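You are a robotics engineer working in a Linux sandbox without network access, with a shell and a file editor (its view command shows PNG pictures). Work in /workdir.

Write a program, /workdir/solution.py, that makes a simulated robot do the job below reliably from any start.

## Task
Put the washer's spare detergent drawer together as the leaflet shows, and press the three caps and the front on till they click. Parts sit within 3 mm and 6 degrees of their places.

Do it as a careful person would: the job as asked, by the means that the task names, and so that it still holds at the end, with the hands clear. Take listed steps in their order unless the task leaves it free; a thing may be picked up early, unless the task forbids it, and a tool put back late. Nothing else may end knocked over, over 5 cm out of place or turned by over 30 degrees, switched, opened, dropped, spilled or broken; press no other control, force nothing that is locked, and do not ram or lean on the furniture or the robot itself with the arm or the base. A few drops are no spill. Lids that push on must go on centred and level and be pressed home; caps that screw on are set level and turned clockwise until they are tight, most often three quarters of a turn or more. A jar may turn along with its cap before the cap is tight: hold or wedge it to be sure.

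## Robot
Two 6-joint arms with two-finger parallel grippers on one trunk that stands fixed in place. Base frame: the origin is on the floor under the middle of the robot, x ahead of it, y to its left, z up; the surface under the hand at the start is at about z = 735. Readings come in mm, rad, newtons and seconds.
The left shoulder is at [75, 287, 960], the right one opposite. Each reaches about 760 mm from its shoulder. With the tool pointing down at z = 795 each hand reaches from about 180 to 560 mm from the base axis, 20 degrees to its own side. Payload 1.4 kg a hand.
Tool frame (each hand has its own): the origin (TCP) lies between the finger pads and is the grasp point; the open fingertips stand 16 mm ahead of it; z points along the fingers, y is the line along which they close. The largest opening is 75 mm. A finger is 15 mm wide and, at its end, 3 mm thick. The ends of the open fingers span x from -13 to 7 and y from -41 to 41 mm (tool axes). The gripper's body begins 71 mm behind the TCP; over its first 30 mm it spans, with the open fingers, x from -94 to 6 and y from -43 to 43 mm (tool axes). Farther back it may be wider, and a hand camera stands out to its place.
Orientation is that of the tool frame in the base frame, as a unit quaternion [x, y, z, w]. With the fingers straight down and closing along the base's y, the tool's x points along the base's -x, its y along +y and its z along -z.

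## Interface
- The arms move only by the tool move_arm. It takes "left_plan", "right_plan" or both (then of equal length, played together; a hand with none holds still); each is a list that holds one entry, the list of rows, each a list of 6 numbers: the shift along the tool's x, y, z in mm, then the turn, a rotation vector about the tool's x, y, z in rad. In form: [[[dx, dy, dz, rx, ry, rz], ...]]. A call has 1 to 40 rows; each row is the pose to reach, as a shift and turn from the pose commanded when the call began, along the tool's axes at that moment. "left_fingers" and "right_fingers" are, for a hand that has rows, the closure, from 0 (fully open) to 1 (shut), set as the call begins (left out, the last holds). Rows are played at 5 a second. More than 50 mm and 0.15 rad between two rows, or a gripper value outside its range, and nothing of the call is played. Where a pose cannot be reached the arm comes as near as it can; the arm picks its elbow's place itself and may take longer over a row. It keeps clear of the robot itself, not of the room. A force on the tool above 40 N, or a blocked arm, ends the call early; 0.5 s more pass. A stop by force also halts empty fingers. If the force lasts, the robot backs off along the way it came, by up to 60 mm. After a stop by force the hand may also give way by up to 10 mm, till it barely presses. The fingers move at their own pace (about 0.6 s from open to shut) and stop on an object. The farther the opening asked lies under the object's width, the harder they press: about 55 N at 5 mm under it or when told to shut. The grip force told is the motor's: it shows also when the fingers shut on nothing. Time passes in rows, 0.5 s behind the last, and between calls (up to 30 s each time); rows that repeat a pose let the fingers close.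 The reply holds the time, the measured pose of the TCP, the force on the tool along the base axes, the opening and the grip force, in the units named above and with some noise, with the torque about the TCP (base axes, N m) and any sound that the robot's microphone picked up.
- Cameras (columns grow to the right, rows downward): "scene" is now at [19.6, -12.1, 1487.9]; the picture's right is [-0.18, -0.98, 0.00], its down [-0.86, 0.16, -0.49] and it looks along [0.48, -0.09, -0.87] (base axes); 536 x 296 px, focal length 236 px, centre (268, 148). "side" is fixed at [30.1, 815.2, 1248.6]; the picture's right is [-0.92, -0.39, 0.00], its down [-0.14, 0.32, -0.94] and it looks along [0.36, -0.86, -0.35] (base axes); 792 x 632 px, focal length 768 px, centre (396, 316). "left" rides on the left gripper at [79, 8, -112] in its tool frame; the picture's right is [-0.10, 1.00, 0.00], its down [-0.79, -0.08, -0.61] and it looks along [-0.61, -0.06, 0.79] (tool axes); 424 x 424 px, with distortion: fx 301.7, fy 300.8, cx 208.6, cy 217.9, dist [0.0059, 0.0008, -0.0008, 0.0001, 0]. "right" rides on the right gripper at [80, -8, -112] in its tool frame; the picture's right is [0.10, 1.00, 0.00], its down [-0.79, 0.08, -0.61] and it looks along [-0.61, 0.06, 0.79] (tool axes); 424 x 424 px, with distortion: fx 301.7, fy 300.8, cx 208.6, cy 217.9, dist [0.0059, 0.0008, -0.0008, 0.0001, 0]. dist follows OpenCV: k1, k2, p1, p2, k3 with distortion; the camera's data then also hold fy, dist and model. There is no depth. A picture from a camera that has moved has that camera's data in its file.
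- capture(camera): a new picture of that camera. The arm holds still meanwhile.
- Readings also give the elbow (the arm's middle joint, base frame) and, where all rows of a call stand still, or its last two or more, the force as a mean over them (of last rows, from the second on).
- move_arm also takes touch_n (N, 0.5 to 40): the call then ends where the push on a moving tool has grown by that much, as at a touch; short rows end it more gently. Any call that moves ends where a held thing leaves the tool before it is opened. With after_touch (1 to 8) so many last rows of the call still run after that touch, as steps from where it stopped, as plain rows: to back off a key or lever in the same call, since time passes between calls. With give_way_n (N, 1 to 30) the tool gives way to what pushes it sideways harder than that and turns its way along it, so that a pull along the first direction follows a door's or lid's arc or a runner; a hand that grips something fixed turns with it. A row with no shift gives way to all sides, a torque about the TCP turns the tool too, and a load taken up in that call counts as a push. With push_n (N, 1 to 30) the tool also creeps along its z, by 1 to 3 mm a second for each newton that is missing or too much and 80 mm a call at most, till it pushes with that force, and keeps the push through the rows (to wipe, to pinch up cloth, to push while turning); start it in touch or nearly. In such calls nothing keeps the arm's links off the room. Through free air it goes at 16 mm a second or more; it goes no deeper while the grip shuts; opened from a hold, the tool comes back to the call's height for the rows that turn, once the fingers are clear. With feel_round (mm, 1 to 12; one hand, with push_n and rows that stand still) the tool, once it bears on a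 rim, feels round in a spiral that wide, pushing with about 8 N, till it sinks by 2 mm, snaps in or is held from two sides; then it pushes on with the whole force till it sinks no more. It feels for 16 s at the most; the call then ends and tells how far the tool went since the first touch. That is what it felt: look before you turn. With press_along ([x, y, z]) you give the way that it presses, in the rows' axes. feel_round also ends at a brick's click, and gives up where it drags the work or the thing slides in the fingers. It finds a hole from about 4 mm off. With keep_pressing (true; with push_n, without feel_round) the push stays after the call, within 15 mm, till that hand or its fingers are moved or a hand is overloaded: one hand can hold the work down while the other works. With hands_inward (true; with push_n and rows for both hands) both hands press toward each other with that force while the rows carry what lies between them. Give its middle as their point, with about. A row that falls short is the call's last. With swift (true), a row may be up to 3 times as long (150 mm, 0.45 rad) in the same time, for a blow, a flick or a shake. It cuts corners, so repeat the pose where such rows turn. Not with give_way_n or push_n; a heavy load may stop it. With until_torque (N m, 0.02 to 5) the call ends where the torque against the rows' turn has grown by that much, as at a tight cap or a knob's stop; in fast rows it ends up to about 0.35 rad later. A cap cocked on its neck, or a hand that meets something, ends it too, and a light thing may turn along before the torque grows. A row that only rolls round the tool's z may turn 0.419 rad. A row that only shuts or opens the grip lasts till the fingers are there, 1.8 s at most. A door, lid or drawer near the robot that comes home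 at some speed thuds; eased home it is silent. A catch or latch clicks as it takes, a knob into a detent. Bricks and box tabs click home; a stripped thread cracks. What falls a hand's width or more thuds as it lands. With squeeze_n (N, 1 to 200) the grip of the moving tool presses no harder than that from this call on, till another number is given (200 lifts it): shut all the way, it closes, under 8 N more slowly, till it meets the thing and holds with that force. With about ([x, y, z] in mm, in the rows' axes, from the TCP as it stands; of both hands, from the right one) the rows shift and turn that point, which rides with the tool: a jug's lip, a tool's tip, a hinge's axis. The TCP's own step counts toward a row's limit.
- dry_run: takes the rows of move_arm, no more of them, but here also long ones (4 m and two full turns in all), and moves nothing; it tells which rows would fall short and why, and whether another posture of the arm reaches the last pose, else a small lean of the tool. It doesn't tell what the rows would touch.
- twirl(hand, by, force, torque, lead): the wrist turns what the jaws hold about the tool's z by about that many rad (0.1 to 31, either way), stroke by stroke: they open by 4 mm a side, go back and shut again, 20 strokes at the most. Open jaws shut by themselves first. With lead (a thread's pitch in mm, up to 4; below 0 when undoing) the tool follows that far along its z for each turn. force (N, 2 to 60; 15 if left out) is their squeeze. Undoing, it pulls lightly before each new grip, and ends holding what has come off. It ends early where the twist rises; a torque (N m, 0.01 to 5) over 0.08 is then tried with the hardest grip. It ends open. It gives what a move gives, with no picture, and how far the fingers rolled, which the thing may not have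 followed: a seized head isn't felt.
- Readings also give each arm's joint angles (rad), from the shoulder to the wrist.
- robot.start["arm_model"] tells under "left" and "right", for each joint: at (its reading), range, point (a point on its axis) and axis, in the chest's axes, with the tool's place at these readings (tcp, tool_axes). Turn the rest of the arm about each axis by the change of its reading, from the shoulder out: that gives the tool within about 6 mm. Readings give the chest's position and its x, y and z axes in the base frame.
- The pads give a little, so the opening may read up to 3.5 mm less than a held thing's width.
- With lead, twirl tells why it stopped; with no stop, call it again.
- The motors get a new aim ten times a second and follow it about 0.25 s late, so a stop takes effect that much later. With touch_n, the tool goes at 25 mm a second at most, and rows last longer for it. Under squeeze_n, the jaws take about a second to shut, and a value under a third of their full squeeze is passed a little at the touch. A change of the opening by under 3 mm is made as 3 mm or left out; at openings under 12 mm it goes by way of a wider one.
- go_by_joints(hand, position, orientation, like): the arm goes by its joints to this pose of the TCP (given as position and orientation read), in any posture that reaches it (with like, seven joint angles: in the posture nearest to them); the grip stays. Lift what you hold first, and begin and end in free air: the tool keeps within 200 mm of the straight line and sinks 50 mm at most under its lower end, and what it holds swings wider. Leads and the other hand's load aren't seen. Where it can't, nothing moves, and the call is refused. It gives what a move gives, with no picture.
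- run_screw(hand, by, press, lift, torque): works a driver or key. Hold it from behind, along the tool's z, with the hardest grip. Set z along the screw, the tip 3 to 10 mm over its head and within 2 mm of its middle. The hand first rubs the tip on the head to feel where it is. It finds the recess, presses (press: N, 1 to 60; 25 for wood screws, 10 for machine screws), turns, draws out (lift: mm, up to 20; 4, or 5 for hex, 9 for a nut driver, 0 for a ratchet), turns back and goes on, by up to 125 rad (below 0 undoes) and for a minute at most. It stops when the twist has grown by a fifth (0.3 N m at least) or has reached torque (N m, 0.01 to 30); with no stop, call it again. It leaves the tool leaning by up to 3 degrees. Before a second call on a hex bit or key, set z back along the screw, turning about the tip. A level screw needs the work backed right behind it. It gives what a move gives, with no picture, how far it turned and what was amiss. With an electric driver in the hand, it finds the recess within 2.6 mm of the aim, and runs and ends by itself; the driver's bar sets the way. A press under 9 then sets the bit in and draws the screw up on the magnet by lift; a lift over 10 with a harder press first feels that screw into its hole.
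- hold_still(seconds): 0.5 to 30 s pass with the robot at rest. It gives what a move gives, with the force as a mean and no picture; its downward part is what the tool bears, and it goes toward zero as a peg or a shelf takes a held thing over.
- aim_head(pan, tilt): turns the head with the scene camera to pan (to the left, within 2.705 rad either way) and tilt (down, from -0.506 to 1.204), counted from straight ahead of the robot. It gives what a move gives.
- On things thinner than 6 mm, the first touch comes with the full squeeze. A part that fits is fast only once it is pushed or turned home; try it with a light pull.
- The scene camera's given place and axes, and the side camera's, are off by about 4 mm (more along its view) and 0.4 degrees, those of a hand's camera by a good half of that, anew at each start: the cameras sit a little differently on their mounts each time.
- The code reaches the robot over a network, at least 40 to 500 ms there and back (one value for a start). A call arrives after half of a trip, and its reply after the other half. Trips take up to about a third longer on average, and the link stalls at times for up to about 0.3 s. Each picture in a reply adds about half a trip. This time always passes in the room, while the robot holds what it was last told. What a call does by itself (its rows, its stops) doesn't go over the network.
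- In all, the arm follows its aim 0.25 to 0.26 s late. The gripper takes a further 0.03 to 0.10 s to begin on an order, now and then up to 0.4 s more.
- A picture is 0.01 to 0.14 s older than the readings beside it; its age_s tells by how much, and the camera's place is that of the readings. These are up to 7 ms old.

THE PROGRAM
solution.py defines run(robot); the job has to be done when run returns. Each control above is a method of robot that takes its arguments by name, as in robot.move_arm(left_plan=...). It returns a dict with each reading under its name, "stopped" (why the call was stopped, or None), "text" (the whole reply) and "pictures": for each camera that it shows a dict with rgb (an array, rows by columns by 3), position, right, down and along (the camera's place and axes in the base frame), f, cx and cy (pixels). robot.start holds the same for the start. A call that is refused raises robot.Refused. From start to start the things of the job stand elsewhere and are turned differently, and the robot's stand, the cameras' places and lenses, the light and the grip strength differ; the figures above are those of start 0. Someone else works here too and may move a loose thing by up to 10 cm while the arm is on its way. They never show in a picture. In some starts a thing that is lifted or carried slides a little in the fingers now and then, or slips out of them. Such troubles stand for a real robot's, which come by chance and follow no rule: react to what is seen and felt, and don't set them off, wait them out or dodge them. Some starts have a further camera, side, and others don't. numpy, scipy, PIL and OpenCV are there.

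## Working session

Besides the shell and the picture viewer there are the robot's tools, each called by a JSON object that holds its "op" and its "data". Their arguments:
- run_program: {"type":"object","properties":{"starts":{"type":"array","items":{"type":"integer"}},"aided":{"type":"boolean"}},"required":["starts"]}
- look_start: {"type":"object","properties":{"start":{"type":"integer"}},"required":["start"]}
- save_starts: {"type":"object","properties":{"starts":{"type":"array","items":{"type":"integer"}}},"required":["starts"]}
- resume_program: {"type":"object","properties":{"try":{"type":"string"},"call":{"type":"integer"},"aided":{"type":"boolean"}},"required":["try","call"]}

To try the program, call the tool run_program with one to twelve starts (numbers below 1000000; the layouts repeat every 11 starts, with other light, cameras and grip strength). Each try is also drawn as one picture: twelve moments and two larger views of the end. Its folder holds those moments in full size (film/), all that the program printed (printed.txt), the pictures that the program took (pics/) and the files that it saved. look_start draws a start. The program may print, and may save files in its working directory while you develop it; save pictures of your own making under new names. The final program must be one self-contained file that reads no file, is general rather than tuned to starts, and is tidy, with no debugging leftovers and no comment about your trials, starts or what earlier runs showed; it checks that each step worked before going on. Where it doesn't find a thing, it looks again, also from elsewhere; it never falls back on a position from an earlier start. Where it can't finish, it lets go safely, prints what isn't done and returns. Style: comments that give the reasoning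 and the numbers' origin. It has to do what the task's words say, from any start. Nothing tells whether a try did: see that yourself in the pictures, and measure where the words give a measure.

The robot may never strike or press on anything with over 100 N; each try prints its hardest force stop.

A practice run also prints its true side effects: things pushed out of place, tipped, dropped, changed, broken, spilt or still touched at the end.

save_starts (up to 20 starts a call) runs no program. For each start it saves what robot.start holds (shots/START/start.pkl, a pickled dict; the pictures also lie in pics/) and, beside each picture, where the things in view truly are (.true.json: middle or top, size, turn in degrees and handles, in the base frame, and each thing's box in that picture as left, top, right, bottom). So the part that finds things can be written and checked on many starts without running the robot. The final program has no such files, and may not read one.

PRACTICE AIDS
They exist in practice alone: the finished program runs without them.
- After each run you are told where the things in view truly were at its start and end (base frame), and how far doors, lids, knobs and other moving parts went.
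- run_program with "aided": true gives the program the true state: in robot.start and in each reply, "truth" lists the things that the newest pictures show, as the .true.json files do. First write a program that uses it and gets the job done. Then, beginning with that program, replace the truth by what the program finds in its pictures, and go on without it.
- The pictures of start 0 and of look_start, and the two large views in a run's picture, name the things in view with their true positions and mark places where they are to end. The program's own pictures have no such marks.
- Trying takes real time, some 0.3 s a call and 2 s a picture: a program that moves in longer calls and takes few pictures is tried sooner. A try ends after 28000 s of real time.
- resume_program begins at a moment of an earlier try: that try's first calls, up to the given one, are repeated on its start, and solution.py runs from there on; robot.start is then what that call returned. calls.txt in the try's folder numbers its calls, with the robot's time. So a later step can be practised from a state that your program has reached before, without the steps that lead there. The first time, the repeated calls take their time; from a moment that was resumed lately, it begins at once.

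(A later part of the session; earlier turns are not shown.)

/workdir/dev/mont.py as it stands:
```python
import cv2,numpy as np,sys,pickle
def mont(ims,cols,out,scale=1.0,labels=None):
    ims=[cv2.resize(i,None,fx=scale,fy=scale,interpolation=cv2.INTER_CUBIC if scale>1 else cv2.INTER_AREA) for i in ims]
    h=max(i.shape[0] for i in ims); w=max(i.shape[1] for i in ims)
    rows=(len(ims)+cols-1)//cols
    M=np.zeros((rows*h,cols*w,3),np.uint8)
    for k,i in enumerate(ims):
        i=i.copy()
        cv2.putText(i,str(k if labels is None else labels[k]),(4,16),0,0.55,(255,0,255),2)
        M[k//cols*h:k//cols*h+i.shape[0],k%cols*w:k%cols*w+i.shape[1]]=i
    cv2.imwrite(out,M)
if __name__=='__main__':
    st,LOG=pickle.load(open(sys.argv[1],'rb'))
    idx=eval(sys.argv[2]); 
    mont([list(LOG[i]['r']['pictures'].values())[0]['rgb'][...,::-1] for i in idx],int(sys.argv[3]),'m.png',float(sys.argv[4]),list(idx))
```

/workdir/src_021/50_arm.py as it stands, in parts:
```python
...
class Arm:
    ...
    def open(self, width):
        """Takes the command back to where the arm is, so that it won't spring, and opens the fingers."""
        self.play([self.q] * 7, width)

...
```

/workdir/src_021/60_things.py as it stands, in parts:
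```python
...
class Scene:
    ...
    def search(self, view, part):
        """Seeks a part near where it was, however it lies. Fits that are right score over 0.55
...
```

```bash
cd /workdir && cat src/70_plan.py
```

```text
# ---------------------------------------------------------------- planning

HOVER = 45.         # how far a hand stands off before it grips, and lifts after
HOP = 12.           # the cost of one more pick and place, against that of awkward grips
ROOMY = 150.        # a gap beyond which more room is of no use
Hop = namedtuple('Hop', 'cost arm grip number symmetry end last')


@lru_cache
def hand_balls(width):
    """The hand as balls (x, y, z, radius); farther from the tips they have more margin."""
    balls = [(x, y, -86, 23) for x, y in zip(*grid((-79, -44, -9), (-45, -15, 15, 45)))]
    balls += [(-44, 0, -120, 40), (-44, 0, -166, 48), (40, 0, -105, 23), (80, 0, -111, 32)]     # wrist, camera
    for z in (14.5, 9, 2, -6, -15, -25, -36, -48, -60):
        least, thick = (np.interp(-z, -FINGER[:, 0], FINGER[:, k]) for k in (1, 2))
        for x in np.linspace(least + thick / 2, 5.5 - thick / 2, 2 + int((5.5 - least) / (8 + thick))):
            balls += [(x, side * (width + thick) / 2, z, thick / 2 + (30 - z) / 18) for side in (-1, 1)]
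    return np.array(balls)


def load_balls(thing, pose=frame()):
    """A thing's bounding box as a lattice of small balls."""
    spans = [np.linspace(-half, half, 2 + int(half / 10)) for half in thing.shape.half]
    return np.insert(carry(pose, thing.shape.middle + np.transpose(grid(*spans))), 3, 0, axis=1)


def lookup(chart, points):
    """A map over PLAN at these points."""
    cells = np.clip((points[..., :2] - PLAN[0]) / CELL + 0.5, 0, np.subtract(PLAN_SIZE, 1)).astype(int)
    return chart[cells[..., 0], cells[..., 1]]


def box_distance(points, half):
    beyond = np.abs(points) - half
    return norm(np.maximum(beyond, 0), axis=-1) + np.minimum(beyond.max(-1), 0)


def trunk_distance(points):
    """The plate that carries the arms ends at x = 135, z = 895; the robot keeps 3 cm off it."""
    return norm(np.maximum(points[..., ::2] - (135, 895), 0), axis=-1) - 30


def gaps(scene, poses, balls, ignore=(), hollow=False):
    """The least distance from these balls, at each pose, to anything. Ignoring the board
    ignores the table as well. Things count as solid boxes unless `hollow` is set."""
    things = [(inverse(t.pose), t.shape) for t in scene.things if t.known and t not in ignore]
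    span = norm(balls[:, :3], axis=1).max() + ROOMY
    found = [np.zeros(0)]
    for first in range(0, len(poses), 500):
        some = poses[first:first + 500]
        points = carry(some, balls[:, :3])
        z = points[..., 2]
        # Laundry and other strange things are taken to be 11 cm high.
        gap = np.hypot(lookup(scene.room, points), np.maximum(z - TABLE_TOP - 110, 0))
        gap = np.minimum(gap, trunk_distance(points))
        if scene.board not in ignore:
            gap = np.minimum(gap, z - TABLE_TOP)
        for into, shape in things:
            near = norm(carry(into, some[:, :3, 3]) - shape.middle, axis=1) < span + norm(shape.half)
            local = carry(into, points[near])
            distance = box_distance(local - shape.middle, shape.half)
            if hollow:
                close = distance - balls[:, 3] < 6
                distance[close] = np.min([box_distance(local[close] - middle, half) for middle, half in shape.boxes], 0)
            gap[near] = np.minimum(gap[near], distance)
        found.append(np.minimum((gap - balls[:, 3]).min(1), ROOMY))
    return np.concatenate(found)


def route(scene, arm, goal, width):
    """Joint angles on the way to `goal`, drawn up and in no farther than is needed."""
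    balls = hand_balls(round(width))
    if arm.held:
        balls = np.vstack([balls, load_balls(arm.held, arm.held.local)])
    ways = []
    for lift in (0, 0.15, 0.3, 0.5, 0.75, 1):
        raised = [q + lift * (HIGH - q) * (0, 1, 1, 1, 1, 0) for q in (arm.q, goal)]
        way = densify([arm.q, *raised, goal])
        poses = arm.true_pose(way)
        gap = gaps(scene, poses, balls, [arm.held])
        # Under way the arm strays by up to 2 cm; near the ends it is slow and strays less.
        allowed = [gap[end] - 4 + 0.25 * norm(poses[:, :3, 3] - poses[end, :3, 3], axis=1) for end in (0, -1)]
        ways.append(((gap - np.minimum(np.minimum(*allowed), 30)).min(), way))
        if ways[-1][0] >= 0:
            break
    return max(ways, key=lambda entry: entry[0])[1]


def reach_costs(arm, tools):
    """What these tool poses cost an arm: leaning is imprecise, and so is a joint near its end."""
    q = arm.solve(np.array([tools, tools @ shift(z=-HOVER), shift(z=HOVER) @ tools]))
    slack = arm.slack(q).min(0) / DEG
    lean = np.arccos(np.clip(-tools[..., 2, 2], -1, 1)) / DEG
    # Farther than 20 cm over to the other side, the forearm nears the other arm's base.
    own_side = tools[..., 1, 3] * np.sign(arm.base[1]) > -200
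    # The robot guards its trunk by the poses as they are read.
    bulk = hand_balls(0)[:16]
    clear = (trunk_distance(carry(arm.forward(q), bulk[:, :3])) > bulk[:, 3]).all((0, -1))
    return np.where((slack > 3) & own_side & clear, (lean / 25) ** 2 + np.maximum(15 - slack, 0) / 4, np.inf)


def openings(scene, grip, tools, ignore):
    """The gaps round the hand when it is about to grip, and how wide it opens for that: in a tight
    spot only 4 mm a side, which counts as 3 mm less room."""
    widths = np.array([grip.opening, min(grip.width + 8, FULL_WIDTH)])
    found = np.array([gaps(scene, tools, hand_balls(width), ignore, True) for width in widths])
    found[1] = np.minimum(found[1], 5) - 3
    return found.max(0), widths[found.argmax(0)]


def grip_costs(scene, part, grips, poses, ignore, purpose):
    """The cost of each grip by (pose, arm, grip), and the number of the symmetry that gives it.
    The purpose is to 'pick' a part, to 'place' it or to 'seat' it."""
    costs = np.full((len(poses), 2, len(grips), len(part.symmetries)), np.inf)
    for number, grip in enumerate(grips):
        tools = poses[:, None] @ part.symmetries @ grip.tool
        lean = np.arccos(np.clip(-tools[..., 2, 2], -1, 1)) / DEG
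        # Leaning over a divider's slot, the hand would meet the shell's walls.
        upright = lean < (35 if purpose == 'seat' and part in scene.dividers else 56)
        if not upright.any():
            continue
        tools, lean = tools[upright], lean[upright]
        cost = np.array([reach_costs(arm, tools) for arm in scene.arms])
        reached = np.isfinite(cost).any(0)
        if purpose == 'pick':
            gap = openings(scene, grip, tools[reached], ignore)[0]
        else:
            width = round(grip.width + 8) if purpose == 'seat' else grip.opening
            gap = gaps(scene, tools[reached], hand_balls(width), ignore)
        # The balls are stouter than the hand, so a small overlap is at worst a light touch.
        cost[:, reached] += np.where(gap > -4, np.maximum(6 - gap, 0) + 6 * np.maximum(-gap, 0), np.inf)
        # A part goes into its seat best with its plain grip and the fingers straight down.
        cost += 20 * grip.cost + lean / 2 if purpose == 'seat' else grip.cost
        for side in 0, 1:
            costs[:, side, number][upright] = cost[side]
    return costs.min(-1), costs.argmin(-1)


def pick_costs(scene, part, ignore=()):
    """The cost by (arm, grip) of picking a part where it is, and the symmetries for that."""
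    costs, turns = grip_costs(scene, part, part.grips, part.pose[None], (part, *ignore), 'pick')
    return costs[0] + 6 * part.failures, turns[0]


def seat_costs(scene, part, seats):
    return grip_costs(scene, part, part.grips, seats, scene.parts, 'seat')[0]


def spare_places(scene, part, rests):
    """Resting poses at the roomiest spots within easy reach: to the left, middle and right."""
    x, y = grid(np.arange(260, 501, 20.), np.arange(-460, 461, 20.))
    spots = frame(place=np.c_[x, y, scene.level(x, y) + 15])
    size = norm(np.sort(part.shape.half)[1:])
    room = gaps(scene, spots, np.zeros((1, 4)), (part, scene.board))
    if part is not scene.shell:
        room = np.minimum(room, box_distance(carry(inverse(scene.site), spots[:, :3, 3]), (150, 75, 99)))
    level = (np.abs(scene.inside_board(x, y)) > size + 5) & (lookup(scene.top, spots[:, :3, 3]) > size + 15)
    # Both arms can lean and turn the hand most freely about 33 cm from their bases.
    merit = np.where(level & (room > size + 15), room - 0.3 * np.abs(np.hypot(x - 60, np.abs(y) - 300) - 330), -np.inf)
    places = []
    for zone in (y > 100, np.abs(y) <= 100, y < -100):
        for _ in range(4):
            best = np.where(zone, merit, -np.inf).argmax()
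            if zone[best] and np.isfinite(merit[best]):
                zone = zone & (np.hypot(x - x[best], y - y[best]) > 70)
                places += [part.resting(rest, x[best], y[best], scene.level(x[best], y[best]), yaw * DEG)
                           for rest in rests for yaw in range(0, 360, 15 if part is scene.front else 30)
                           if abs(rest[2, 2]) < 0.9 or yaw < 360 / len(part.symmetries)]
    return np.reshape(places, (-1, 4, 4))


def plan(scene, part, goals, prices=0., host=None, extra=None):
    """The first hop of the cheapest chain of picks and places that takes a part to one of
    `goals`. These are its seat if `host` is given; `extra` adds costs by (arm, grip) to the last hop."""
    if not len(goals):
        return Hop(np.inf, *[None] * 5, False)
    grips, numbers = part.grips, np.arange(len(part.grips))
    if part.parent in scene.arms:
        # The grip that it has, as the pictures show it, is one more grip and the only one to begin with.
        arm = part.parent
        grips, numbers = [*grips, grips[arm.grip]._replace(tool=inverse(part.local))], [*numbers, arm.grip]
        start, symmetry = np.full((2, len(grips)), np.inf), np.zeros((2, len(grips)), int)
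        start[arm.number, -1] = 0
    else:
        start, symmetry = pick_costs(scene, part)
        for side, arm in enumerate(scene.arms):
            # A hand that is already there is left there, unless another grip is clearly better.
            tools = part.pose @ part.symmetries[symmetry[side]] @ [grip.tool for grip in grips]
            start[side] += 1.5 * np.minimum(norm(arm.solve(tools) - arm.q, axis=1) / (45 * DEG), 1)
    ignore, purpose = ((part, scene.shell, host), 'seat') if host else ((part,), 'place')
    costs, turns = grip_costs(scene, part, grips, goals, ignore, purpose)
    if extra is not None:
        costs += extra[:, numbers]
    ends, values = goals, np.zeros(len(goals)) + prices
    if (start + (costs + values[:, None, None]).min(0)).min() > HOP and np.isfinite(start).any():
        places = spare_places(scene, part, part.rests[:part.steady])
        more = grip_costs(scene, part, grips, places, (part,), 'place')
        ends, costs, turns = (np.concatenate(pair) for pair in zip((goals, costs, turns), (places, *more)))
        values = np.r_[values, np.full(len(places), np.inf)]
        for _ in range(5):
            onward = (costs + values[:, None, None]).min(0)[:, :len(part.grips)] + 6 * part.failures
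            values[len(goals):] = HOP + (more[0][..., :len(part.grips)] + onward).min((1, 2))
    total = start + costs + values[:, None, None]
    end, side, grip = np.unravel_index(total.argmin(), total.shape)
    return Hop(total.min(), scene.arms[side], grips[grip], numbers[grip], part.symmetries[symmetry[side, grip]],
               ends[end] @ part.symmetries[turns[end, side, grip]], end < len(goals) and total.min() < np.inf)


def shell_sites(scene):
    """Level places for the drawer that lie lengthwise between the arms, with what each costs,
    and for each the loose parts that are in the way."""
    x, y, yaw = grid(np.arange(240, 421, 10.), np.arange(-60, 61, 20.), np.r_[-120:-59:5, 60:121:5] * DEG)
    poses = frame(rz(yaw), np.c_[x, y, scene.level(x, y)])
    outline = np.vstack([load_balls(scene.shell), load_balls(scene.front, scene.front.seat)])
    points = carry(poses, outline[outline[:, 2] < 3, :3])
    inside = scene.inside_board(points[..., 0], points[..., 1])
    # The front reaches down to 2 mm over the table, so it has to keep off the board's edge as well.
    level = ((inside.min(1) > 0) | (inside.max(1) < -10)) & (lookup(scene.top, points).min(1) > 5)
    prices = np.abs(x - 300) / 20 + np.abs(y) / 20 + np.abs(np.cos(yaw)) * 4
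    prices = (prices + np.maximum(18 - np.abs(inside).min(1), 0))[level]
    poses = poses[level]
    fixed = gaps(scene, poses, outline, (scene.board, *scene.parts))
    loose = [part for part in scene.parts[1:] if part.known and part.parent is None]
    near = [gaps(scene, poses, outline, [t for t in scene.things if t is not part]) for part in loose]
    near = np.reshape(near, (len(loose), len(poses))).T
    crowding = near < np.minimum(fixed, 25)[:, None]
    prices += np.maximum(30 - fixed, 0) + 2 * HOP * crowding.sum(1)
    order = np.array([i for i in np.argsort(prices) if fixed[i] > 8][:120], int)
    poses, prices, crowding = poses[order], prices[order], crowding[order]
    for part in (*scene.dividers, *scene.inserts, scene.front):
        if not part.done:
            # A divider can't stand on the table, so its first grip has to serve for its slot too.
            start = np.minimum(pick_costs(scene, part, [scene.shell])[0], 200 if part.parent in scene.stands else HOP)
            prices += np.minimum((start + seat_costs(scene, part, poses @ part.seat)).min((1, 2)), 200)
    order = np.argsort(prices)
    return poses[order], prices[order], [list(itertools.compress(loose, row)) for row in crowding[order]]


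def ledges(scene, divider):
    """Poses in which a divider slants by 25 degrees with its foot against the board's edge, where
    there is room to raise it, and what each costs."""
    half, feet = scene.board.shape.half, []
    for quarter in range(4):
        across, along = half[quarter % 2], half[1 - quarter % 2]
        feet += [scene.board.pose @ frame(rz(quarter * 90 * DEG)) @ shift(-across - 1.4, y)
                 for y in np.arange(40 - along, along - 39, 20)]
    feet = np.array(feet)
    room = gaps(scene, feet, np.array([(0, 0, 40, 30), (-45, 0, 40, 30)]), (divider, scene.board))
    # It ends with the fingers straight down over the edge, the camera to either side.
    ends = [feet @ frame(DOWN @ rz(roll), 55 * Z) for roll in (0, np.pi)]
    prices = np.min([reach_costs(arm, tools) for arm in scene.arms for tools in ends], 0) + np.maximum(40 - room, 0) / 4
    fit = (room > 10) & np.isfinite(prices) & (lookup(scene.top, (feet @ shift(x=-60))[:, :3, 3]) > 0)
    return feet[fit] @ frame(ry(-65 * DEG), 1.2 * Z), prices[fit]


def vantages(scene, point, distance, width=FULL_WIDTH, leans=(0, 15, 30, 45), ignore=()):
    """Ways to point a hand at a place from this far off, as (cost, arm, joint angles)."""
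    found = []
    roll, lean = grid(np.arange(0, 360, 30) * DEG, np.array(leans) * DEG)
    for arm in scene.arms:
        bearing = np.arctan2(*(point - arm.base)[1::-1])
        tools = frame(rz(bearing) @ ry(-lean) @ DOWN @ rz(roll), point) @ shift(z=-distance)
        q = arm.solve(tools)
        fit = (arm.slack(q) > 5 * DEG) & (gaps(scene, tools, hand_balls(width), ignore) > 10)
        costs = (lean / (25 * DEG)) ** 2 + np.maximum(15 - arm.slack(q) / DEG, 0) / 4
        costs += max(-point[1] * np.sign(arm.base[1]), 0) / 100
        found += [(cost, arm, angles) for cost, angles in zip(costs[fit], q[fit])]
    return sorted(found, key=lambda entry: entry[0])
```

```bash
cd /workdir && ls runs | tail -12; grep -n "PART front" -A75 runs/021_start37/log.txt | cut -c1-200 | head -150
```

```text
020_start30
021_start31
021_start32
021_start33
021_start34
021_start35
021_start36
021_start37
021_start38
021_start39
021_start40
021_start41
579:538 1292 PART front
580-540 1301       hunt front 0.7 True
581-540 1301       follow front 0.76 jump 3.5 3.4
582-540 1301       twins [0.76 0.55 0.34 0.56]
583-540 1301   hop front right 13.4 26.6 54.0 lean 3 last False [ 496. -101.  744.]
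584-542 1306       follow front 0.71 jump 1.6 0.9
585-542 1306       twins [0.72 0.46 0.41 0.5 ]
586-544 1310       follow front 0.67 jump 1.4 0.4
587-544 1310       twins [0.68 0.38 0.4  0.47]
588-545 1313    approach [ 0.3 -0.2 -0.1  0.  -0.   0. ]
589-546 1316    gripped 26.7 26.6 [ 0.3 -0.2 -0.1  0.  -0.   0. ]
590-548 1319       follow front 0.49 jump 2.0 0.5
591-550 1325       follow front 0.58 jump 1.9 1.2
592-552 1328       follow front 0.58 jump 1.5 0.1
593-553 1331    lower 26.3 [-1.3 -1.5 19.2]
594-554 1334    lower 19.2 [-0.7 -1.2 18.3]
595-554 1334    set down [-0.9 -0.9  0.3  0.1 -0.  -0.2]
596-557 1339       follow front 0.59 jump 2.5 2.2
597-557 1339       twins [0.61 0.47 0.36 0.41]
598-557 1339   hop front right 2.6 26.6 54.0 lean 0 last True [267. 107. 738.]
599-559 1347       follow front 0.70 jump 2.1 1.0
600-559 1347       twins [0.71 0.54 0.29 0.48]
601-561 1351       follow front 0.62 jump 2.0 0.2
602-561 1351       twins [0.63 0.46 0.28 0.42]
603-563 1356    approach [ 1.7 -1.4  0.1  0.1 -0.  -0.2]
604-564 1359    gripped 26.7 26.6 [ 1.7 -1.6  0.1  0.2 -0.  -0.2]
605-566 1362       follow front 0.56 jump 6.2 1.0
606-568 1368       follow shell 0.46 jump 6.6 1.7
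607-568 1368       follow front 0.58 jump 6.6 0.7
608-569 1372    settle [ 0.45 -0.02  0.79] [ 0.1   0.41 -0.58  0.39 -0.12  0.03] [ 0.03  0.07 -0.67  0.29  0.08 -0.15]
609-570 1372       follow shell 0.40 jump 3.1 0.3
610-570 1372       follow front 0.60 jump 5.5 0.2
611-570 1372    miss [ 3.18 -2.14  0.87] [-5. -0. -0.]
612-571 1377    settle [-0.88 -2.13 -1.39] [ 0.09 -0.12 -0.21 -0.18 -0.05 -0.06] [ 0.08 -0.   -0.79  0.19  0.05 -0.19]
613-572 1380    settle [1.57 2.01 2.88] [-0.03  0.44 -0.03  0.24  0.12 -0.11] [ 0.07  0.26 -0.81  0.33  0.12 -0.26]
614-573 1380       follow shell 0.47 jump 1.3 0.1
615-573 1380       follow front 0.61 jump 4.8 0.2
616-573 1380    miss [2.46 1.29 2.05] [-5. -0. -0.]
617-574 1386    settle [-1.53  0.55 -0.5 ] [-0.05  0.1  -0.37  0.24 -0.27 -0.1 ] [ 0.04  0.32 -1.03  0.48 -0.04 -0.32]
618-575 1389    settle [0.87 0.23 0.08] [-0.05 -0.35  0.75 -0.39  0.23  0.15] [ 0.    0.11 -0.58  0.24  0.1  -0.23]
619-576 1389       follow shell 0.49 jump 1.6 0.2
620-576 1389       follow front 0.58 jump 4.4 0.2
621-576 1389    miss [ 0.71 -0.24 -1.26] [-5. -0. -0.]
622-577 1392    dipped [ 2.6  1.5 14.7  0.3  0.3  0.2]
623-578 1396    hooked [ 1.7  1.2 12.1 -0.6 -1.4  0.4]
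624-579 1399    lower 32.9 [-1.8  0.6 33.9]
625-579 1399    went [ 1.8  1.5 26.8 -0.1 -0.7  0. ]
626-580 1407    wiggled [ 0.3 -2.4 14.7  0.6 -0.1 -0. ]
627-581 1410    lower 35.0 [ 0.8  1.1 34.8]
628-581 1410    went [ 2.2 -1.1 27.8 -0.1 -0.7 -0.2]
629-584 1414       follow shell 0.51 jump 0.4 0.1
630-584 1414       follow front 0.50 jump 8.1 3.4
631-585 1419    settle [-1.26 -1.13 -0.64] [-0.17  0.3  -0.7   0.22  0.27 -0.2 ] [-0.1   0.28 -1.    0.37  0.26 -0.35]
632-586 1422    settle [-0.26 -1.84 -0.71] [ 0.18  0.01 -0.3  -0.07 -0.13 -0.03] [ 0.01  0.29 -1.18  0.33  0.18 -0.37]
633-587 1422       follow shell 0.45 jump 1.1 0.1
634-587 1422       follow front 0.52 jump 5.3 0.5
635-587 1422    miss [ 0.67 -2.02 -1.33] [-5. -0. -0.]
636-588 1428    settle [-0.04 -1.09 -1.84] [ 0.03 -0.17 -0.13  0.04  0.1  -0.04] [ 0.03  0.19 -1.26  0.35  0.24 -0.39]
637-589 1431    settle [-0.05  1.38 -1.06] [ 0.03 -0.17  0.05  0.27 -0.28  0.07] [ 0.04  0.09 -1.23  0.51  0.07 -0.35]
638-590 1431       follow shell 0.49 jump 0.3 0.1
639-590 1431       follow front 0.54 jump 4.4 0.3
640-590 1431    miss [ 0.31  1.18 -1.62] [-5. -0. -0.]
641-591 1435    dipped [ 4.5 -1.2 12.7 -0.  -0.3  0. ]
642-592 1438    hooked [ 2.8 -2.5 11.  -1.  -1.6  0.2]
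643-593 1441    lower 31.9 [ 0.8  2.2 32.8]
644-593 1441    went [ 3.5 -1.6 25.6 -0.5 -1.  -0. ]
645-594 1449    wiggled [-0.4 -3.  12.6  0.4 -0.1  0.1]
646-595 1452    lower 32.9 [ 2.1  1.  33.1]
647-595 1452    went [ 2.1 -2.8 26.  -0.4 -0.8 -0.2]
648-598 1456       follow shell 0.46 jump 1.7 0.0
649-598 1456       follow front 0.53 jump 5.7 1.0
650-599 1462    settle [1.67 2.78 3.33] [-0.02  0.46  0.04  0.31 -0.01  0.02] [ 0.03  0.36 -1.2   0.7   0.07 -0.34]
651-600 1465    settle [-1.32 -2.71 -2.33] [-0.02 -0.17 -0.3  -0.15  0.16  0.02] [ 0.01  0.26 -1.38  0.61  0.17 -0.33]
652-601 1465       follow shell 0.41 jump 2.4 0.2
653-601 1465       follow front 0.52 jump 4.7 0.3
654-601 1465    miss [ 0.18 -4.35 -2.5 ] [-5. -0. -0.]
--
710:646 1602 PART front
711-648 1610       follow shell 0.45 jump 2.8 0.6
712-648 1610       follow front 0.44 jump 0.5 0.9
713-649 1616    settle [1.44 0.59 1.51] [0.03 0.16 0.13 0.01 0.14 0.07] [-0.03  0.31 -0.76  0.48  0.35 -0.19]
714-650 1619    settle [-1.14  0.13 -1.67] [-0.09 -0.24  0.02  0.01 -0.03 -0.22] [-0.09  0.16 -0.75  0.48  0.33 -0.33]
715-651 1619       follow shell 0.37 jump 3.2 0.5
716-651 1619       ASTRAY
717-651 1619       follow shell 0.44 jump 3.4 0.8
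718-651 1619       follow front 0.46 jump 0.5 0.7
719-651 1619    miss [ 2.8  -1.76 -2.34] [-5. -0. -0.]
720-652 1624    settle [-1.34 -1.72 -0.7 ] [ 0.02  0.14 -0.49  0.05 -0.08  0.08] [-0.07  0.25 -1.05  0.51  0.28 -0.28]
721-653 1627    settle [ 0.4  -0.68 -0.59] [ 0.14 -0.15  0.1  -0.12 -0.08 -0.04] [ 0.01  0.16 -0.99  0.44  0.23 -0.3 ]
722-654 1627       follow shell 0.46 jump 0.6 0.2
723-654 1627       follow front 0.45 jump 0.6 0.4
724-654 1627    miss [ 0.5  -0.78 -0.93] [-5. -0. -0.]
725-655 1631    dipped [ 2.7 -0.3 10.4 -0.2  0.3 -0.1]
726-656 1635    hooked [ 1.7 -1.4  9.4 -0.8 -1.2  0.2]
727-657 1638    lower 30.1 [ 0.9  1.  31. ]
728-657 1638    went [ 2.3 -1.5 23.9 -0.4 -0.8 -0.1]
729-658 1646    wiggled [ 0.6 -5.   7.4  0.2 -0.5  0.2]
730-659 1648    lower 27.8 [ 1.6  0.5 20.4]
731-660 1651    lower 20.4 [ 1.   1.1 12.2]
732-661 1653    lower 12.2 [2.  2.3 8.3]
733-662 1655    lower 8.3 [0.7 2.  4.3]
734-663 1658    lower 4.3 [0.7 2.  4.3]
735-663 1658    went [ 2.9 -1.  -2.7 -0.1 -0.7 -0.1]
736-666 1663       follow shell 0.45 jump 5.0 1.0
737-666 1663       follow front 0.26 jump 2.1 0.5
738-669 1676       follow shell 0.63 jump 3.4 1.0
739-669 1676       hunt front 0.41 True
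740-669 1676       rummage front [0.55 0.55 0.48 0.48 0.44 0.55 0.22 0.13 0.13 0.13 0.1  0.09 0.02 0.34 0.22 0.22 0.22 0.22 0.21]
741-669 1676       follow front 0.74 jump 0.6 0.4
742-669 1676       twins [0.74 0.52 0.53 0.5 ]
743-669 1676    rests [ 4.16 12.93  2.13  5.14  4.98 -0.19] True
744-671 1700       follow shell 0.62 jump 2.0 0.2
745-671 1700       hunt front 0.44 True
746-671 1700       rummage front [0.45 0.37 0.33 0.35 0.36 0.47 0.29 0.15 0.11 0.15 0.13 0.16 0.1  0.37 0.45 0.21 0.2  0.2  0.2 ]
747-671 1700       follow front 0.63 jump 1.0 1.5
748-671 1700       twins [0.63 0.52 0.37 0.52]
749-671 1700 TROUBLE the front isn't home
750-674 1729       follow shell 0.66 jump 3.9 0.1
751-674 1729       follow front 0.72 jump 6.3 0.1
752:674 1729 PART front
753-674 1729   hop front left 1.9 26.6 54.0 lean 1 last True [268. 104. 739.]
754-676 1736       follow front 0.62 jump 7.3 1.8
755-676 1736       twins [0.66 0.51 0.37 0.51]
756-678 1740       follow front 0.63 jump 4.7 0.2
757-678 1740       twins [0.64 0.55 0.42 0.47]
758-679 1743    approach [ 1.   0.5 -0.4 -0.4  0.3  0.2]
759-680 1745       TEXT stopped in row 3 (left hand): the held thing left the tool; the commanded pose is now the measured one
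760-681 1746 TROUBLE the left arm halted: stopped in row 3 (left hand): the held thing left the tool; the commanded pose is now the measured one
761-684 1753       follow shell 0.68 jump 3.4 0.1
762-684 1753       follow front 0.03 jump 95.5 0.0
763-684 1753       hunt front 0.36 True
764-684 1753       follow front 0.40 jump 9.7 4.3
765:684 1753 PART front
766-686 1767       follow shell 0.52 jump 2.2 0.5
767-686 1767       hunt front 0.2 False
768-686 1767       rummage front [0.11 0.12 0.09 0.08 0.1  0.12 0.09 0.1  0.09 0.04 0.02 0.02 0.02 0.01]
769-688 1791       follow shell 0.53 jump 0.3 0.1
770-688 1791       hunt front 0.2 False
771-688 1791       rummage front [0.11 0.11 0.1  0.07 0.1  0.11 0.06 0.05 0.05 0.04 0.05 0.03 0.03 0.07]
772-690 1818       follow shell 0.53 jump 2.2 0.9
773-690 1818       hunt front 0.2 False
774-690 1818       rummage front [0.11 0.1  0.09 0.09 0.1  0.1  0.1  0.12 0.06 0.05 0.06 0.05 0.02 0.08]
775-692 1854       TEXT heard: thud
776-693 1854       follow shell 0.66 jump 7.1 1.1
777-693 1854       hunt front 0.2 False
778-693 1854       rummage front [0.16 0.16 0.16 0.14 0.15 0.15 0.13 0.14 0.08 0.06 0.08 0.07 0.02 0.06]
779-696 1885       follow shell 0.69 jump 2.2 0.1
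780-696 1885       hunt front 0.37 True
781-696 1885       follow front 0.42 jump 12.5 3.9
782-698 1897       follow shell 0.51 jump 1.9 0.5
```

```bash
cd /workdir && cat > /tmp/a.py <<'E'
import re,glob,numpy as np
rows=[]
for f in sorted(glob.glob('runs/021_*/log.txt')):
    name=None
    for l in open(f):
        m=re.search(r'hop (.*?) (left|right) ',l)
        if m: name=m.group(1).split()[-1]
        m=re.search(r'gripped (\S+) (\S+) \[(.*)\]',l)
        if m: rows.append((name,f[10:17],[float(x) for x in m.group(3).split()]))
for n in set(r[0] for r in rows):
    a=np.array([r[2] for r in rows if r[0]==n]); print(n,len(a),'rms',np.sqrt((a**2).mean(0)).round(1),'max',np.abs(a).max(0))
for r in rows:
    if np.abs(r[2][:3]).max()>2.5: print(r)
E
python3 /tmp/a.py; for s in 31 32 33 34 35 36 37 38 39 40 41; do echo $s $(tail -1 runs/021_start$s/log.txt | cut -c1-20) went=$(grep -c went runs/021_start$s/log.txt) wig=$(grep -c wiggled runs/021_start$s/log.txt) tr=$(grep -c TROUBLE runs/021_start$s/log.txt); done
```

```text
insert 49 rms [1.1 1.4 1.4 0.2 0.2 0.2] max [3.7 4.6 4.6 0.6 0.5 0.4]
front 27 rms [1.2 0.9 0.9 0.2 0.2 0.2] max [3.3 1.9 2.4 0.6 0.4 0.4]
divider 23 rms [1.6 0.7 1.4 0.1 0.3 0.2] max [3.1 1.8 3.5 0.2 0.8 0.3]
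shell 11 rms [1.8 1.  1.1 0.1 0.2 0.2] max [4.6 2.4 3.3 0.2 0.4 0.4]
cap 65 rms [1.5 1.5 1.6 0.3 0.2 0.2] max [5.1 4.8 6.8 0.9 0.8 0.5]
('insert', 'tart31/', [1.0, -4.6, 4.6, 0.6, -0.1, -0.3])
('cap', 'tart31/', [-5.1, -1.3, -2.1, -0.1, -0.8, 0.1])
('cap', 'tart31/', [0.7, -4.8, 6.8, 0.9, -0.1, -0.1])
('divider', 'tart32/', [-3.1, -1.0, -2.6, -0.1, -0.5, 0.1])
('cap', 'tart32/', [0.7, 1.9, -2.8, -0.2, 0.2, -0.4])
('cap', 'tart32/', [0.7, -1.6, -3.3, 0.5, 0.2, 0.1])
('cap', 'tart33/', [1.4, 2.7, -0.4, -0.5, 0.2, 0.3])
('divider', 'tart34/', [2.9, -0.2, 3.5, 0.1, 0.8, 0.1])
('cap', 'tart34/', [3.2, 2.3, -0.5, -0.1, 0.1, 0.5])
('divider', 'tart35/', [1.8, -0.1, 2.7, 0.2, 0.5, -0.2])
('insert', 'tart35/', [-0.5, 3.2, -3.3, -0.2, 0.1, -0.4])
('shell', 'tart36/', [2.6, 0.2, 3.3, -0.2, 0.4, 0.1])
('cap', 'tart36/', [2.6, -0.6, 3.4, 0.7, 0.3, -0.2])
('insert', 'tart38/', [0.2, 2.2, 3.4, -0.4, -0.0, 0.2])
('cap', 'tart38/', [-4.7, -0.4, 3.5, 0.6, -0.1, 0.3])
('front', 'tart38/', [3.3, -0.6, -0.1, 0.1, 0.4, 0.3])
('insert', 'tart39/', [-3.7, 2.1, -4.3, -0.2, -0.5, -0.2])
('shell', 'tart41/', [4.6, 0.3, -0.4, -0.2, 0.4, 0.4])
('cap', 'tart41/', [-3.1, 2.5, 1.4, -0.8, -0.2, -0.1])
('cap', 'tart41/', [1.3, -4.6, 5.3, 0.8, -0.2, -0.3])
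31 728 1787 END cpu 220 went=37 wig=15 tr=2
32 604 1407 END cpu 156 went=14 wig=4 tr=1
33 504 1184 END cpu 138 went=9 wig=0 tr=0
34 681 1600 END cpu 189 went=21 wig=5 tr=1
35 660 1894 END cpu 281 went=13 wig=2 tr=1
36 519 1191 END cpu 145 went=9 wig=0 tr=0
37 771 2486 END cpu 681 went=23 wig=8 tr=3
38 562 1344 END cpu 153 went=10 wig=1 tr=1
39 548 1261 END cpu 149 went=10 wig=1 tr=0
40 598 1472 END cpu 167 went=12 wig=3 tr=0
41 707 1926 END cpu 293 went=34 wig=13 tr=2
```

```bash
cd /workdir && cat dev/lib3.py; grep -n "divider" -m40 runs/021_start35/log.txt | cut -c1-160 | head -5; sed -n 1,140p runs/021_start35/log.txt | cut -c1-170 | sed -n 30,125p
```

```text
# replay of looks from snap.pkl
import glob,sys,pickle,time,copy
sys.path.insert(0,'/workdir/dev')
SNAP=LOG=REPLY=FOLLOWED=SEEN=lambda *a,**k:None
for f in sorted(glob.glob('/workdir/src/*.py')): exec(compile(open(f).read(),f,'exec'),globals())
from rec import records,rundir
from mont import mont
np.set_printoptions(suppress=True,linewidth=200,precision=2)
class Replay:
    class Refused(Exception): pass
    def __init__(s,tag):
        s.tag=tag; s.R=records(tag); s.start=s.decode(0); s.snaps={}
        f=open(rundir(tag)+'/snap.pkl','rb')
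        while True:
            try: x=pickle.load(f)
            except EOFError: break
            s.snaps[x[0]]=x
        s.job=Job(s); s.scene=s.job.scene
        s.R=[r for r in s.R if 'refused' not in r[2]]
    def decode(s,i):
        r=dict(s.R[i][2]); r['pictures']={k:{**p,'rgb':cv2.imdecode(p['rgb'],1)} for k,p in r.get('pictures',{}).items()}; return r
    def capture(s,camera): return s.decode(s.i)
    def aim_head(s,**k): pass
    def at(s,i):
        calls,side,things,st,cov,top,room,site,s.seek=s.snaps[i]; sc=s.scene; M=sc.belief.members
        for m,d in zip(M,st):
            for k,v in copy.deepcopy(d).items():
                if k in('parent','held'): v=None if v is None else M[v]
                if k=='failures' and np.shape(v)!=np.shape(m.failures): continue
                setattr(m,k,v)
        sc.belief.covariance=cov.copy(); sc.top=top.astype(np.float32); sc.room=room.astype(np.float32); sc.site=site if np.ndim(site)==2 else sc.shell.pose; s.i=i
        k=[p.done for p in sc.parts]
        if k!=getattr(s,'k',None): sc.take_stock(); s.k=k
        s.truth=s.R[i][2].get('truth',[])
        return sc.arms[side=='right'],[M[t] for t in things]
def truth_of(t,tr):
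    w={'first':'divider','second':'divider'}.get(t.name.split()[0]); c=[x for x in tr if (w in x['name'] if w else all(k in x['name'] for k in t.name.split()))]
    return min(c,key=lambda x:norm(x['centre']-t.centre)) if c else None
def paint(sc,view,k=2):
    im=cv2.resize(view.image.clip(0,255).astype(np.uint8)[...,::-1],None,fx=k,fy=k,interpolation=cv2.INTER_CUBIC)
    for t in sc.things:
        if not t.known: continue
        P,l,px,n,_=view.edges(t.shape,inverse(view.camera.pose)@t.pose,sc.company(view,t,t.pose))
        for p in px: cv2.circle(im,tuple(np.round(((p+0.5)*k-0.5)*16).astype(int)),9,(0,0,255) if t.colour!=WOOD else (255,0,255),-1,cv2.LINE_AA,4)
    return im
50: 37  118 PART second divider
51: 39  127       follow second divider 0.55 jump 6.1 0.8
52: 39  127   hop second divider right 1.7 2.7 22.0 lean 0 last True [348.  29. 738.]
53: 41  131       follow second divider 0.45 jump 4.3 0.2
54: 43  135       follow second divider 0.59 jump 1.6 0.4
 16   56   hop shell left 4.3 3 22 lean 0 last True [310.   0. 735.]
 18   69       follow shell 0.70 jump 4.3 0.3
 20   73       follow shell 0.65 jump 1.4 0.1
 22   79    approach [ 1.  -1.  -0.2  0.1  0.  -0.2]
 23   83    gripped 2.8 3 [ 1.  -0.6 -0.4  0.   0.  -0.2]
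 25   85       follow shell 0.69 jump 0.5 0.1
 27   92       follow shell 0.74 jump 0.3 0.2
 29   97       follow shell 0.70 jump 0.2 0.1
 30  101    lower 27.5 [ 1.9 -0.7 22.9]
 31  104    lower 22.9 [ 2.3 -3.  22. ]
 31  104    set down [-3.2 -3.   4.9 -0.8  0.8  0.1]
 34  109       follow shell 0.66 jump 3.7 1.2
 37  118       follow shell 0.60 jump 10.9 0.2
 37  118       follow green insert 0.85 jump 11.2 0.2
 37  118       follow yellow insert 0.88 jump 14.6 0.2
 37  118       follow blue insert 0.86 jump 9.2 1.0
 37  118       follow front 0.86 jump 1.5 0.3
 37  118       follow green cap 0.61 jump 9.9 0.3
 37  118       follow yellow cap 0.51 jump 45.6 0.3
 37  118       follow blue cap 0.67 jump 75.9 0.6
 37  118 PART second divider
 39  127       follow second divider 0.55 jump 6.1 0.8
 39  127   hop second divider right 1.7 2.7 22.0 lean 0 last True [348.  29. 738.]
 41  131       follow second divider 0.45 jump 4.3 0.2
 43  135       follow second divider 0.59 jump 1.6 0.4
 45  141    approach [ 1.3  0.1  2.8  0.1  0.4 -0.1]
 46  144    gripped 2.1 2.7 [ 1.8 -0.1  2.7  0.2  0.5 -0.2]
 48  147       follow second divider 0.65 jump 0.5 0.1
 50  152       follow shell 0.76 jump 2.9 0.4
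 50  152       follow second divider 0.67 jump 0.2 0.3
 51  156    settle [-0.6   0.11  0.12] [-0.03 -0.02  0.04 -0.15 -0.03 -0.25] [-0.02 -0.01  0.03 -0.09 -0.02 -0.15]
 52  156       follow shell 0.55 jump 4.1 0.4
 52  156       follow second divider 0.70 jump 0.1 0.0
 52  156    miss [ 0.02 -3.16 -0.07] [ 0. 28.  0.]
 53  161    settle [-1.78 -0.84 -2.67] [ 0.02 -0.06 -0.6   0.45 -0.22 -0.02] [-0.01 -0.04 -0.33  0.18 -0.15 -0.16]
 54  165    settle [-0.2  -0.54 -0.48] [-0.04 -0.06 -0.01 -0.06  0.14 -0.02] [-0.04 -0.08 -0.33  0.14 -0.06 -0.17]
 55  165       follow shell 0.73 jump 1.4 0.1
 55  165       follow second divider 0.63 jump 0.0 0.1
 55  165    miss [ 0.61 -0.39 -0.72] [ 0. 28.  0.]
 56  168    dipped [ 0.4 -2.9 -2.9 -0.2  0.2  0.1]
 57  174    hooked [ 0.3  3.8 -7.3 -0.2  0.3  0.2]
 58  177    lower 31.8 [-2.2  0.2 25.2]
 59  179    lower 25.2 [-1.6  0.1 17.2]
 60  182    lower 17.2 [-2.  -0.3  9.4]
 61  185    lower 9.4 [-1.7  0.   6.8]
 62  187    lower 6.8 [-2.1 -0.4  6.4]
 62  187    went [-0.6  2.2 -0.6  0.2  0.1  0.1]
 65  193       follow shell 0.74 jump 3.9 0.7
 65  193       follow second divider 0.60 jump 0.5 0.7
 65  193    rests [ 0.02 -0.09  0.35  0.11 -0.17 -0.64] False
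 68  202       follow shell 0.67 jump 3.1 0.1
 68  202       follow green insert 0.85 jump 12.2 0.1
 68  202       follow yellow insert 0.89 jump 13.6 0.1
 68  202       follow blue insert 0.86 jump 6.7 0.6
 68  202       follow front 0.85 jump 2.5 0.2
 68  202       follow green cap 0.60 jump 9.7 0.3
 68  202       follow yellow cap 0.50 jump 47.0 0.2
 68  202       follow blue cap 0.67 jump 75.7 0.6
 68  202 PART first divider
 70  211       follow first divider 0.57 jump 1.9 0.5
 70  211   hop first divider right 8.8 2.7 22.0 lean 15 last True [338. -55. 738.]
 72  215       follow first divider 0.45 jump 2.6 0.3
 74  219       follow first divider 0.51 jump 0.7 0.3
 74  219       ASTRAY
 74  219       follow first divider 0.57 jump 1.0 2.0
 76  225    approach [ 1.9  0.5  1.3  0.1  0.1 -0.1]
 77  228    gripped 2.4 2.7 [ 2.1 -0.   1.3  0.2  0.2 -0.1]
 79  231       follow first divider 0.70 jump 0.5 0.9
 81  235       follow shell 0.71 jump 2.5 0.3
 81  235       follow first divider 0.73 jump 0.1 0.1
 82  240    settle [0.58 1.77 2.26] [ 0.04  0.15  0.38 -0.32 -0.29  0.04] [-0.01  0.01 -0.1  -0.05 -0.24 -0.15]
 83  244    settle [ 0.26 -0.72 -0.09] [-0.07 -0.08  0.1  -0.15  0.29  0.04] [-0.06 -0.04 -0.05 -0.14 -0.06 -0.12]
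 84  244       follow shell 0.66 jump 2.5 0.3
 84  244       follow first divider 0.65 jump 0.2 0.1
 84  244    miss [ 2.22 -1.5   0.76] [ 0. 28.  0.]
 85  248    settle [0.22 0.39 0.71] [-0.1   0.1   0.03 -0.03  0.14 -0.03] [-0.12  0.02 -0.03 -0.16  0.02 -0.14]
 86  248       follow shell 0.67 jump 0.8 0.1
 86  248       follow first divider 0.63 jump 0.1 0.1
 86  248    miss [-0.09  0.12  0.25] [ 0. 28.  0.]
 87  252    dipped [ 0.2 -1.5 -3.3 -0.1  0.   0.1]
 88  258    hooked [ 1.3  1.7 -3.9 -0.6  0.1  0.2]
 89  260    lower 35.1 [-0.7  0.3 34.8]
 89  260    went [ 0.7  0.7 27.8 -0.2 -0.3  0.4]
 90  269    wiggled [ 2.  -1.8 -3.1  1.  -0.4  0.2]
 91  272    lower 35.9 [ 2.1  1.5 34.9]
 91  272    went [ 2.1 -1.7 27.9  0.1 -0.4 -0.1]
 94  277       follow shell 0.73 jump 1.7 0.2
 94  277       follow first divider 0.66 jump 0.0 0.1
 95  281    settle [1.38 0.39 0.03] [ 0.09  0.03 -0.06  0.32 -0.02  0.12] [-0.06  0.04 -0.06  0.03  0.01 -0.07]
 96  285    settle [ 0.28 -0.47 -0.07] [ 0.09 -0.08  0.12 -0.12 -0.02  0.  ] [-0.01 -0.01  0.01 -0.04  0.   -0.07]
 97  285       follow shell 0.64 jump 3.4 0.3
 97  285       follow first divider 0.71 jump 0.2 0.0
 97  285    miss [ 2.35 -2.97 -0.22] [ -0. -28.  -0.]
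 98  289    settle [ 1.39 -0.81  0.29] [ 0.26 -0.02  0.1  -0.02 -0.05 -0.09] [ 0.15 -0.02  0.07 -0.06 -0.02 -0.12]
 99  293    settle [-2.41 -0.85 -1.33] [-0.14 -0.02 -0.3  -0.02  0.01  0.03] [ 0.06 -0.02 -0.12 -0.07 -0.02 -0.1 ]
100  293       follow shell 0.72 jump 1.4 0.2
```

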